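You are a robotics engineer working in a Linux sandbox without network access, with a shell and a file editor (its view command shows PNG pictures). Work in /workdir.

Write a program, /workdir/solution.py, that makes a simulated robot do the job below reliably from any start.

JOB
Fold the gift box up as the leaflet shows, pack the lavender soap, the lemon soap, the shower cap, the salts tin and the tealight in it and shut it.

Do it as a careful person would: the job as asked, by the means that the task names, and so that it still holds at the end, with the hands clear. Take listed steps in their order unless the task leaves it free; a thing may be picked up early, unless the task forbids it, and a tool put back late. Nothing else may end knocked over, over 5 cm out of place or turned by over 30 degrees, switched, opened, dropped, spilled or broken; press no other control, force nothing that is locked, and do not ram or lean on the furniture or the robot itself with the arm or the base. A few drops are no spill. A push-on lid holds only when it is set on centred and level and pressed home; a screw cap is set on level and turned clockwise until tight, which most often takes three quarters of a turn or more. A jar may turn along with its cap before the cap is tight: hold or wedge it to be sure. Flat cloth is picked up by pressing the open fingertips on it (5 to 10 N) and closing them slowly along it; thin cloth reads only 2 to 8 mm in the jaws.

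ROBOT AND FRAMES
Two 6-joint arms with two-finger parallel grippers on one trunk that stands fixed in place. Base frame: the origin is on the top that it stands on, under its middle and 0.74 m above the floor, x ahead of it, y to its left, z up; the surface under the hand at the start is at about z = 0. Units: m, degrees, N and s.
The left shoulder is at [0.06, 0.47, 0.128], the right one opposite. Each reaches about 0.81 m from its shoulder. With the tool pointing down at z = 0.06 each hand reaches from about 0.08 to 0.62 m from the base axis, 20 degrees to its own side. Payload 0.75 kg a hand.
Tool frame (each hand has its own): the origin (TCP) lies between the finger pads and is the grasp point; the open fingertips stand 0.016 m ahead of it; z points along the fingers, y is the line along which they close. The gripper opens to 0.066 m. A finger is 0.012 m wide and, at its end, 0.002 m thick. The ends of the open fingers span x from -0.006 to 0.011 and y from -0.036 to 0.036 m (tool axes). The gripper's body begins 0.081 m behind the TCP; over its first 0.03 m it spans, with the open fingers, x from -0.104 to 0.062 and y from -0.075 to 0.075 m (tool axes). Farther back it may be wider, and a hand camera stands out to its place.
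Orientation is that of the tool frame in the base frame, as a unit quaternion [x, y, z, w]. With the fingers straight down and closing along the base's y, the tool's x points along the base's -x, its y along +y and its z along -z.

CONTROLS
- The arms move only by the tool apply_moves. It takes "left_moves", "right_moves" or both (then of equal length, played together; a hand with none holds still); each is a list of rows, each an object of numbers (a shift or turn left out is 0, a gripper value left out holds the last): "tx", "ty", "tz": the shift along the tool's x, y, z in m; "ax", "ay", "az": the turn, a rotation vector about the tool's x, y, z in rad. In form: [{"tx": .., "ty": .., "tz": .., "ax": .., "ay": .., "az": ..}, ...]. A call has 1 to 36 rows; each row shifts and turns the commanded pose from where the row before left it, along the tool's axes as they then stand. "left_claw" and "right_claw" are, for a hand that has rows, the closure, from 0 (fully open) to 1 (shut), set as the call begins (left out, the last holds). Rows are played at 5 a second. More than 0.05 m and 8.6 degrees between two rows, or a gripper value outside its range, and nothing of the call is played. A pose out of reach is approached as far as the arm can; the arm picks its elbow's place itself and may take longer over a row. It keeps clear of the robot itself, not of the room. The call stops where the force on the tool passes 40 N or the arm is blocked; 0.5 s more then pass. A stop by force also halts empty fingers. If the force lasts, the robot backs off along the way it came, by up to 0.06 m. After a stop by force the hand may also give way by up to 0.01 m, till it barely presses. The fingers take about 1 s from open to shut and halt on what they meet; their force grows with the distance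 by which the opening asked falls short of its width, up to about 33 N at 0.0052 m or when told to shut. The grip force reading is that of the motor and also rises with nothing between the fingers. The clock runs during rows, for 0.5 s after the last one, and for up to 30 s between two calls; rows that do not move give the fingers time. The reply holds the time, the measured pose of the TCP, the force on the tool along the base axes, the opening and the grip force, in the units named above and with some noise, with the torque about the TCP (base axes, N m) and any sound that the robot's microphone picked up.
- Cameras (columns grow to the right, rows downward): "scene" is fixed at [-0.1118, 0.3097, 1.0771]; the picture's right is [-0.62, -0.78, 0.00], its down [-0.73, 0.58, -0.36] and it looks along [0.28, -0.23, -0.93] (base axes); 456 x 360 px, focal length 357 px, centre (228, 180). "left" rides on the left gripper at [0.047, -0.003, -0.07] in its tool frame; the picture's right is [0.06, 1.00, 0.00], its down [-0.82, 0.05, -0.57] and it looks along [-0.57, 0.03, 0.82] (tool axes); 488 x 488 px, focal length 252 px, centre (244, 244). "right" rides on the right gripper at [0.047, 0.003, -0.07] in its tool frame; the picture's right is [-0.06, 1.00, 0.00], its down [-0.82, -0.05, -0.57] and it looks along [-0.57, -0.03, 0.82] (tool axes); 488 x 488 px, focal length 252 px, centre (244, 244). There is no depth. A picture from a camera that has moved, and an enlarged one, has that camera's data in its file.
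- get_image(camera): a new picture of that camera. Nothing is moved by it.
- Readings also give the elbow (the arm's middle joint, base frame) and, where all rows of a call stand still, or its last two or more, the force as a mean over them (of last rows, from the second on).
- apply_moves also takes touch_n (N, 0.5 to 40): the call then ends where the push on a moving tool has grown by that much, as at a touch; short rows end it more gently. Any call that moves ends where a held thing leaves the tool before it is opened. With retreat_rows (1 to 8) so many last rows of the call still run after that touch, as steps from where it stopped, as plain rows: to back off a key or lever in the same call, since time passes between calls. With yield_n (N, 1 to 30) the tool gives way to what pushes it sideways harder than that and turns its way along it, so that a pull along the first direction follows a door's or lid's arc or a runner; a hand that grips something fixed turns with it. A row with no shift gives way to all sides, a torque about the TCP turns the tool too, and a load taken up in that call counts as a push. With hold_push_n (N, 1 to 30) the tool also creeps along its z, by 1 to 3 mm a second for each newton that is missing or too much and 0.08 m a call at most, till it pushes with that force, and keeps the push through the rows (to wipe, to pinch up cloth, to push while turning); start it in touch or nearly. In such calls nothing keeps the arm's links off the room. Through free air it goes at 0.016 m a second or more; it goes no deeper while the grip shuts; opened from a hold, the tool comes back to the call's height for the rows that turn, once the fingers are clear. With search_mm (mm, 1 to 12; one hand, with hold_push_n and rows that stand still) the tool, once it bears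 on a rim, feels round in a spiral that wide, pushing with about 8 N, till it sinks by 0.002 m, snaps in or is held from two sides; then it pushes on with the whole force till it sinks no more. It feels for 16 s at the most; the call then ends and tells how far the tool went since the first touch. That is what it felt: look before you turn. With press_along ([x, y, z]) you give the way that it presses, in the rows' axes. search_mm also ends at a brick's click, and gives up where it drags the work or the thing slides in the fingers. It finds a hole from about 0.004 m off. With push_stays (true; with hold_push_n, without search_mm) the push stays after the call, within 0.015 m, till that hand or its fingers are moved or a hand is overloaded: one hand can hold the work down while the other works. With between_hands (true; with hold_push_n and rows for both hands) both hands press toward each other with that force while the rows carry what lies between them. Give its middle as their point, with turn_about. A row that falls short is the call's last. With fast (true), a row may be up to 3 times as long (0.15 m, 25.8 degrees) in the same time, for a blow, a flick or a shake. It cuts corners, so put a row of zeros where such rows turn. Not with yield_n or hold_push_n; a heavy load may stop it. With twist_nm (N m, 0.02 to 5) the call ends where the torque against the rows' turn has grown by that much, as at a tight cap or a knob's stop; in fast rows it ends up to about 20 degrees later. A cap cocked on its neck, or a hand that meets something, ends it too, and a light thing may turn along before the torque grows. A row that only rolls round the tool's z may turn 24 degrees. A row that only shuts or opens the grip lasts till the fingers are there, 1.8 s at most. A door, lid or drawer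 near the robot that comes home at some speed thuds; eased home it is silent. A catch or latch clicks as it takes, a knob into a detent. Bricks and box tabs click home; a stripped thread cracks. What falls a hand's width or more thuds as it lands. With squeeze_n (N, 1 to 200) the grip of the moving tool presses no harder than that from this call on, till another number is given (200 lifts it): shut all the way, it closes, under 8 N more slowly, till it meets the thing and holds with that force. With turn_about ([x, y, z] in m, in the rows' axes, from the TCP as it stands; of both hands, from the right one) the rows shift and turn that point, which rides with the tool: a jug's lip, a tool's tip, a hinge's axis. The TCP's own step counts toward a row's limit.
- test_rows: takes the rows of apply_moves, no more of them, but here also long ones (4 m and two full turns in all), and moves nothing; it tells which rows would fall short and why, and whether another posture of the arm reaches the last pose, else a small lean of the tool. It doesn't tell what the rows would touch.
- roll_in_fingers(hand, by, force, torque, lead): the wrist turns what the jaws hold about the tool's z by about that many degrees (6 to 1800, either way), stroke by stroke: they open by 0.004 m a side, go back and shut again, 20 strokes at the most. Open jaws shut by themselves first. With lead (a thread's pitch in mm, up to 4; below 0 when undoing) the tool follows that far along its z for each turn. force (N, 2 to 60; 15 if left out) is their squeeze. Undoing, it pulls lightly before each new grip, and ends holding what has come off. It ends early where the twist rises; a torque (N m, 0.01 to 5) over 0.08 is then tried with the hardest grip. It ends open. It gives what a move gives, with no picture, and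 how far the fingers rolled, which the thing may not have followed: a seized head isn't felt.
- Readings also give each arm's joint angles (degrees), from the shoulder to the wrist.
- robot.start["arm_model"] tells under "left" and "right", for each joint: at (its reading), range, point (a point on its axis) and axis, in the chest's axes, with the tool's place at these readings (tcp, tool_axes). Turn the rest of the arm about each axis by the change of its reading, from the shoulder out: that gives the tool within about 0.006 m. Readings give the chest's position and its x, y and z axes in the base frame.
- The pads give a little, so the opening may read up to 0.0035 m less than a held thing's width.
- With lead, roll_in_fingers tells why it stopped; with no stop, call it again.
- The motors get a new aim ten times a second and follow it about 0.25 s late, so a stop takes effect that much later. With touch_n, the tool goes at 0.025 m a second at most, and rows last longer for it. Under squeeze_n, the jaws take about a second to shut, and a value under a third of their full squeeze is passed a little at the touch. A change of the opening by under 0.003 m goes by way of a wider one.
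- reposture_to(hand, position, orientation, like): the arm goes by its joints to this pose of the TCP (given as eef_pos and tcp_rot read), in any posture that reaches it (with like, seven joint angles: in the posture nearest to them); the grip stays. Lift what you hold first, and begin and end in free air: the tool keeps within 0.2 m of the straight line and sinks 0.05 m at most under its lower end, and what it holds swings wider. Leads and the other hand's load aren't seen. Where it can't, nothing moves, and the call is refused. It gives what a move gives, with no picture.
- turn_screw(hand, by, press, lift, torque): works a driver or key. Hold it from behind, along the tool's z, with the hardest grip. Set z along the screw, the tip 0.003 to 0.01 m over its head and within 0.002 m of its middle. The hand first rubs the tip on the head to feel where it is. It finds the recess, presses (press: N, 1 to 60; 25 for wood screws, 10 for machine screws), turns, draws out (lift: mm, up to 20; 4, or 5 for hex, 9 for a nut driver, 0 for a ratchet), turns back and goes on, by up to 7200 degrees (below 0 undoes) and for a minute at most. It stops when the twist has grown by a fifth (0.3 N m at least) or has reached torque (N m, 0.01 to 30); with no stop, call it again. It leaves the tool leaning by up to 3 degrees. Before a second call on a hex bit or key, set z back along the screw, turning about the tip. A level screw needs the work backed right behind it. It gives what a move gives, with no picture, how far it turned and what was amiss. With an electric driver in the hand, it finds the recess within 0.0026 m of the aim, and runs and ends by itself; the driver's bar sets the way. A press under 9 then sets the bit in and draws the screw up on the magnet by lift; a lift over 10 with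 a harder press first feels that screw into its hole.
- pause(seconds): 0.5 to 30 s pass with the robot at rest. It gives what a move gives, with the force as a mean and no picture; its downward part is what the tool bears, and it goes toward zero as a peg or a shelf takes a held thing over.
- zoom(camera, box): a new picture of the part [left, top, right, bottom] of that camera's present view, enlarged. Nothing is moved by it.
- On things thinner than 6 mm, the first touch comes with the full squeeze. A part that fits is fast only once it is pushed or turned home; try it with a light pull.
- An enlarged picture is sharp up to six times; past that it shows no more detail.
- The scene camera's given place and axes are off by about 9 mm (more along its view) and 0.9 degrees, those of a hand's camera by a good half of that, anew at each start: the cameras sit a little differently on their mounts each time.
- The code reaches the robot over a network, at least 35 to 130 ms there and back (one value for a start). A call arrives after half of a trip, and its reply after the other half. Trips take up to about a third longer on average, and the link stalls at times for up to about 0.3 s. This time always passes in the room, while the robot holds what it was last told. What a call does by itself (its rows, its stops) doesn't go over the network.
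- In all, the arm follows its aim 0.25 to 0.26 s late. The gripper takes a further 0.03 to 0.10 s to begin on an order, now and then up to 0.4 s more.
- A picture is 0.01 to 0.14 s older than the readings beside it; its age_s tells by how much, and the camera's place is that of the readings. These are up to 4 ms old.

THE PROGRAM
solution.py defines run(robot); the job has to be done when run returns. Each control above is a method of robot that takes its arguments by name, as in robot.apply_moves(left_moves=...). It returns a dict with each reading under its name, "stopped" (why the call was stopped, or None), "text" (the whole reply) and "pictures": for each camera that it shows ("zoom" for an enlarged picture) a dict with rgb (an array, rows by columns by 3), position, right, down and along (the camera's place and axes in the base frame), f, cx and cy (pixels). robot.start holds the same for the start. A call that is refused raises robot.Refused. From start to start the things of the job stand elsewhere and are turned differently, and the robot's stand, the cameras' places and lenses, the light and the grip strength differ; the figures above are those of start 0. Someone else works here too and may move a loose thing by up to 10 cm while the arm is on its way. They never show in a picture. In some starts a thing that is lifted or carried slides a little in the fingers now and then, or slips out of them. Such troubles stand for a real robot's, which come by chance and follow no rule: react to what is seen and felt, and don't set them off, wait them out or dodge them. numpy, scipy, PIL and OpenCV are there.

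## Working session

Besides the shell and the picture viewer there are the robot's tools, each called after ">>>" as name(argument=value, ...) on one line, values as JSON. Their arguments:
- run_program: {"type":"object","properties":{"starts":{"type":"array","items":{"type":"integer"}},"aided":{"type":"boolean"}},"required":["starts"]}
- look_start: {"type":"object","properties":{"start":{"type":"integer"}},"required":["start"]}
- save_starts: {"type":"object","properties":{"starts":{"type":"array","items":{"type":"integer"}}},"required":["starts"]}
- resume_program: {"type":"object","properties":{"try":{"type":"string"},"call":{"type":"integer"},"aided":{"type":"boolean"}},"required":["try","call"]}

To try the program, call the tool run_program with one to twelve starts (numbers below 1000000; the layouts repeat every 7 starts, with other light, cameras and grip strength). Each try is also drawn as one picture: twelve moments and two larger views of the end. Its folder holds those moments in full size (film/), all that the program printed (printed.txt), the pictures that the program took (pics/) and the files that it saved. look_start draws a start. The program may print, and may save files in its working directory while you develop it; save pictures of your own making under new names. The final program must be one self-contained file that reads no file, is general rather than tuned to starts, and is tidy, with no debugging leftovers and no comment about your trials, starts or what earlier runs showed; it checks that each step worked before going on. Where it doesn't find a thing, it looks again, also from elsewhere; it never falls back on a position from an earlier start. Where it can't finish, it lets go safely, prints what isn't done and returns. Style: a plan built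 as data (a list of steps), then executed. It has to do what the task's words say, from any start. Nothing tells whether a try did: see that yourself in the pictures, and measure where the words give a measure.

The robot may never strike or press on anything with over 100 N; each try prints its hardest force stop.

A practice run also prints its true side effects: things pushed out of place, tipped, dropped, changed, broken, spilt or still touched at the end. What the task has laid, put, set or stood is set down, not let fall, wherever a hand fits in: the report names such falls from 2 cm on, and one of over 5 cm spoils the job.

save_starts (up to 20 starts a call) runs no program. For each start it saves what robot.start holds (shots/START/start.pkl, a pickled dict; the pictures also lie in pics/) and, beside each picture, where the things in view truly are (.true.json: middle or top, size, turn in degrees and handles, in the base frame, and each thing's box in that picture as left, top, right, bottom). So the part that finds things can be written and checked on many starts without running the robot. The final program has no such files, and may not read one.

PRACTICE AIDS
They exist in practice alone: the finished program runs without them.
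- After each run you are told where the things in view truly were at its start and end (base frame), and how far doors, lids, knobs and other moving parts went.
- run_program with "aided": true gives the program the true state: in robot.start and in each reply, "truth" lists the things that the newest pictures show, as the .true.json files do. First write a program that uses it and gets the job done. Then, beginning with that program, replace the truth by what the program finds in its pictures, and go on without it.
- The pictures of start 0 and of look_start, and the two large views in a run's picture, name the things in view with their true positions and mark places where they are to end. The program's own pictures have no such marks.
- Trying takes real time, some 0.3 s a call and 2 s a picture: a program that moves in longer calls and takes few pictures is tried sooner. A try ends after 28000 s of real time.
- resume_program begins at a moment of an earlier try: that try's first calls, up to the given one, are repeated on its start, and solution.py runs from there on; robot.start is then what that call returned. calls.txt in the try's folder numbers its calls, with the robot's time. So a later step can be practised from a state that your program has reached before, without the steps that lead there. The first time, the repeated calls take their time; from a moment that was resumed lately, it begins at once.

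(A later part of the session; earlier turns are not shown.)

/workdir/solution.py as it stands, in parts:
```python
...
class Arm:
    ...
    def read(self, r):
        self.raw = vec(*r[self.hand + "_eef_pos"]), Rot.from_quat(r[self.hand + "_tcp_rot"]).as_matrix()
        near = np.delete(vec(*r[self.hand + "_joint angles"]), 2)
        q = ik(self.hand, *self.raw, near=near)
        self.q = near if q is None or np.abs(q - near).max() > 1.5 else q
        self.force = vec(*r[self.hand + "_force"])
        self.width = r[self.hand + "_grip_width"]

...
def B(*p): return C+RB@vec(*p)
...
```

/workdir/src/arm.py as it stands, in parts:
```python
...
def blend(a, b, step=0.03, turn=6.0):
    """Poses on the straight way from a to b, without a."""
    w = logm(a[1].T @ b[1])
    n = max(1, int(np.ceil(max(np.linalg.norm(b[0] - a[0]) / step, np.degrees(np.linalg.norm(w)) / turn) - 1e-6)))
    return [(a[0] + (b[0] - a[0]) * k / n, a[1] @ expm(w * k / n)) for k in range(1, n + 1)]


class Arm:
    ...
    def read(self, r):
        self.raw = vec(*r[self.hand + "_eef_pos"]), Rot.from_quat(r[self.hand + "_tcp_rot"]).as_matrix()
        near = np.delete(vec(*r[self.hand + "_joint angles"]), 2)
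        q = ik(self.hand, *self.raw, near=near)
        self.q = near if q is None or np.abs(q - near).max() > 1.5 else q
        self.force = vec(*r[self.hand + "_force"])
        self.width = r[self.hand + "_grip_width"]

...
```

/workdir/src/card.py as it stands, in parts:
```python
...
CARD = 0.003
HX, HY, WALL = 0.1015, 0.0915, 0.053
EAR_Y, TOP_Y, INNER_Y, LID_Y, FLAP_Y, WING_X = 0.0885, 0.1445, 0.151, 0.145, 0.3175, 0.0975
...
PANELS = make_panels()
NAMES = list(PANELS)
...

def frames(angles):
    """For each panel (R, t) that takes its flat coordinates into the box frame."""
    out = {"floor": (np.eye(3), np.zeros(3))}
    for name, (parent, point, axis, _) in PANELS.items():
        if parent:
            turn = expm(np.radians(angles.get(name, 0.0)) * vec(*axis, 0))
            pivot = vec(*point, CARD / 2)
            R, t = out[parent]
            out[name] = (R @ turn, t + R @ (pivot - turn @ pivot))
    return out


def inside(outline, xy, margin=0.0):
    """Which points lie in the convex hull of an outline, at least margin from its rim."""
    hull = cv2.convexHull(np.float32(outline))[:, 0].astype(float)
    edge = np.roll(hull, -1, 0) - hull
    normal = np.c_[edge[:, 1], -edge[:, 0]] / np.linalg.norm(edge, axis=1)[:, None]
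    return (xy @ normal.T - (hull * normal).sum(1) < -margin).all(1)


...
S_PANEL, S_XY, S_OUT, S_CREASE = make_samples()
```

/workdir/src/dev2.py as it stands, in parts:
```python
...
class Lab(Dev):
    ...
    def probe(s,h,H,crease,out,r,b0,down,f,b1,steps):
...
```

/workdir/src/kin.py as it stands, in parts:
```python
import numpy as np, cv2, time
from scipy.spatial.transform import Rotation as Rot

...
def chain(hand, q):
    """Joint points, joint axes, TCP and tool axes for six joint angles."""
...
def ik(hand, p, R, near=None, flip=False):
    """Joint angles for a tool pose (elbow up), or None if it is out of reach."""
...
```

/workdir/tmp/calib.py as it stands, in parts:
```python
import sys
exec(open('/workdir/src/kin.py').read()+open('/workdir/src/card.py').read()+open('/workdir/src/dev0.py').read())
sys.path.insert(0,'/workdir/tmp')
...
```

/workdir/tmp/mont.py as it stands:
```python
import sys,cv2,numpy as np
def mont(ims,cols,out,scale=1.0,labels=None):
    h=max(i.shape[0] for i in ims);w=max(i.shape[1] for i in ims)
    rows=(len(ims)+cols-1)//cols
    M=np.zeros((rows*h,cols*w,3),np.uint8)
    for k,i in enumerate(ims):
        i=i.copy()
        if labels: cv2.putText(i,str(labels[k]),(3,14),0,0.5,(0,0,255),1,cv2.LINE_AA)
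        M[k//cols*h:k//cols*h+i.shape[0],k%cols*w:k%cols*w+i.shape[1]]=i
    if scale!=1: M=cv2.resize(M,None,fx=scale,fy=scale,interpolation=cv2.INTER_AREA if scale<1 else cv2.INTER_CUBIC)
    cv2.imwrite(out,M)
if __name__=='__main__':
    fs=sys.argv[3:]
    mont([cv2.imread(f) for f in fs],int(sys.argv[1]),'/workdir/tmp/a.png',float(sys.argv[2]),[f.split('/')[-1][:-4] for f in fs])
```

>>> run_program(starts=[4])

```text
start 4: the program ran to its end; ended at 19 s after 150 calls; force stops 0; side effects: none; picture: runs/020_start4/film.png
truly, at the start (base frame, m): gift box middle [0.229, -0.203, 0.002], turned -8.0 degrees; lavender soap middle [0.191, 0.353, 0.01], turned 120.0 degrees; gift box inside top [0.229, -0.201, 0.003], turned -8.0 degrees; lemon soap middle [0.132, 0.243, 0.01], turned -162.0 degrees; shower cap middle [0.236, 0.468, 0.009], turned -178.0 degrees; salts tin middle [0.221, 0.24, 0.01], turned 62.0 degrees; tealight middle [0.394, 0.271, 0.009], turned 116.0 degrees; gift box right front ear middle [0.339, -0.337, 0.002], turned to -0.0 degrees (shut 90.0, open 0.0); gift box inner wall middle [0.204, -0.379, 0.002], turned to -0.0 degrees (shut 90.0, open 0.0); gift box wall top middle [0.208, -0.35, 0.002], turned to -0.0 degrees (shut 90.0, open 0.0); gift box front wall middle [0.212, -0.32, 0.002], turned to -0.0 degrees (shut 90.0, open 0.0); gift box right side middle [0.355, -0.221, 0.002], turned to 0.0 degrees (shut 90.0, open 0.0); gift box left front ear middle [0.085, -0.301, 0.002], turned to -0.0 degrees (shut 90.0, open 0.0); gift box right back ear middle [0.372, -0.105, 0.002], turned to 0.0 degrees (shut 90.0, open 0.0)
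truly, at the end (base frame, m): gift box middle [0.229, -0.203, 0.002], turned -8.0 degrees; lavender soap middle [0.191, 0.353, 0.01], turned 120.0 degrees; gift box inside top [0.229, -0.201, 0.003], turned -8.0 degrees; lemon soap middle [0.132, 0.243, 0.01], turned -162.0 degrees; shower cap middle [0.236, 0.468, 0.009], turned -178.0 degrees; salts tin middle [0.221, 0.24, 0.01], turned 62.0 degrees; tealight middle [0.394, 0.271, 0.009], turned 116.0 degrees; gift box right front ear middle [0.339, -0.337, 0.002], turned to -0.0 degrees (shut 90.0, open 0.0); gift box inner wall middle [0.204, -0.379, 0.002], turned to -0.0 degrees (shut 90.0, open 0.0); gift box wall top middle [0.208, -0.35, 0.002], turned to -0.0 degrees (shut 90.0, open 0.0); gift box front wall middle [0.212, -0.32, 0.002], turned to -0.0 degrees (shut 90.0, open 0.0); gift box right side middle [0.355, -0.221, 0.002], turned to 0.0 degrees (shut 90.0, open 0.0); gift box left front ear middle [0.085, -0.301, 0.002], turned to -0.0 degrees (shut 90.0, open 0.0); gift box right back ear middle [0.372, -0.105, 0.002], turned to 0.0 degrees (shut 90.0, open 0.0)
truly, parts that move: gift box right front ear turns from 90 (shut) to 0 (open) degrees: -0 at the start, -0 to -0 on the way, -0 at the end; gift box inner wall turns from 90 (shut) to 0 (open) degrees: -0 at the start, -0 to -0 on the way, -0 at the end; gift box wall top turns from 90 (shut) to 0 (open) degrees: -0 at the start, -0 to -0 on the way, -0 at the end; gift box front wall turns from 90 (shut) to 0 (open) degrees: -0 at the start, -0 to -0 on the way, -0 at the end; gift box right side turns from 90 (shut) to 0 (open) degrees: 0 at the start, 0 to 0 on the way, 0 at the end; gift box left front ear turns from 90 (shut)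 to 0 (open) degrees: -0 at the start, -0 to -0 on the way, -0 at the end; gift box right back ear turns from 90 (shut) to 0 (open) degrees: 0 at the start, 0 to 0 on the way, 0 at the end
```

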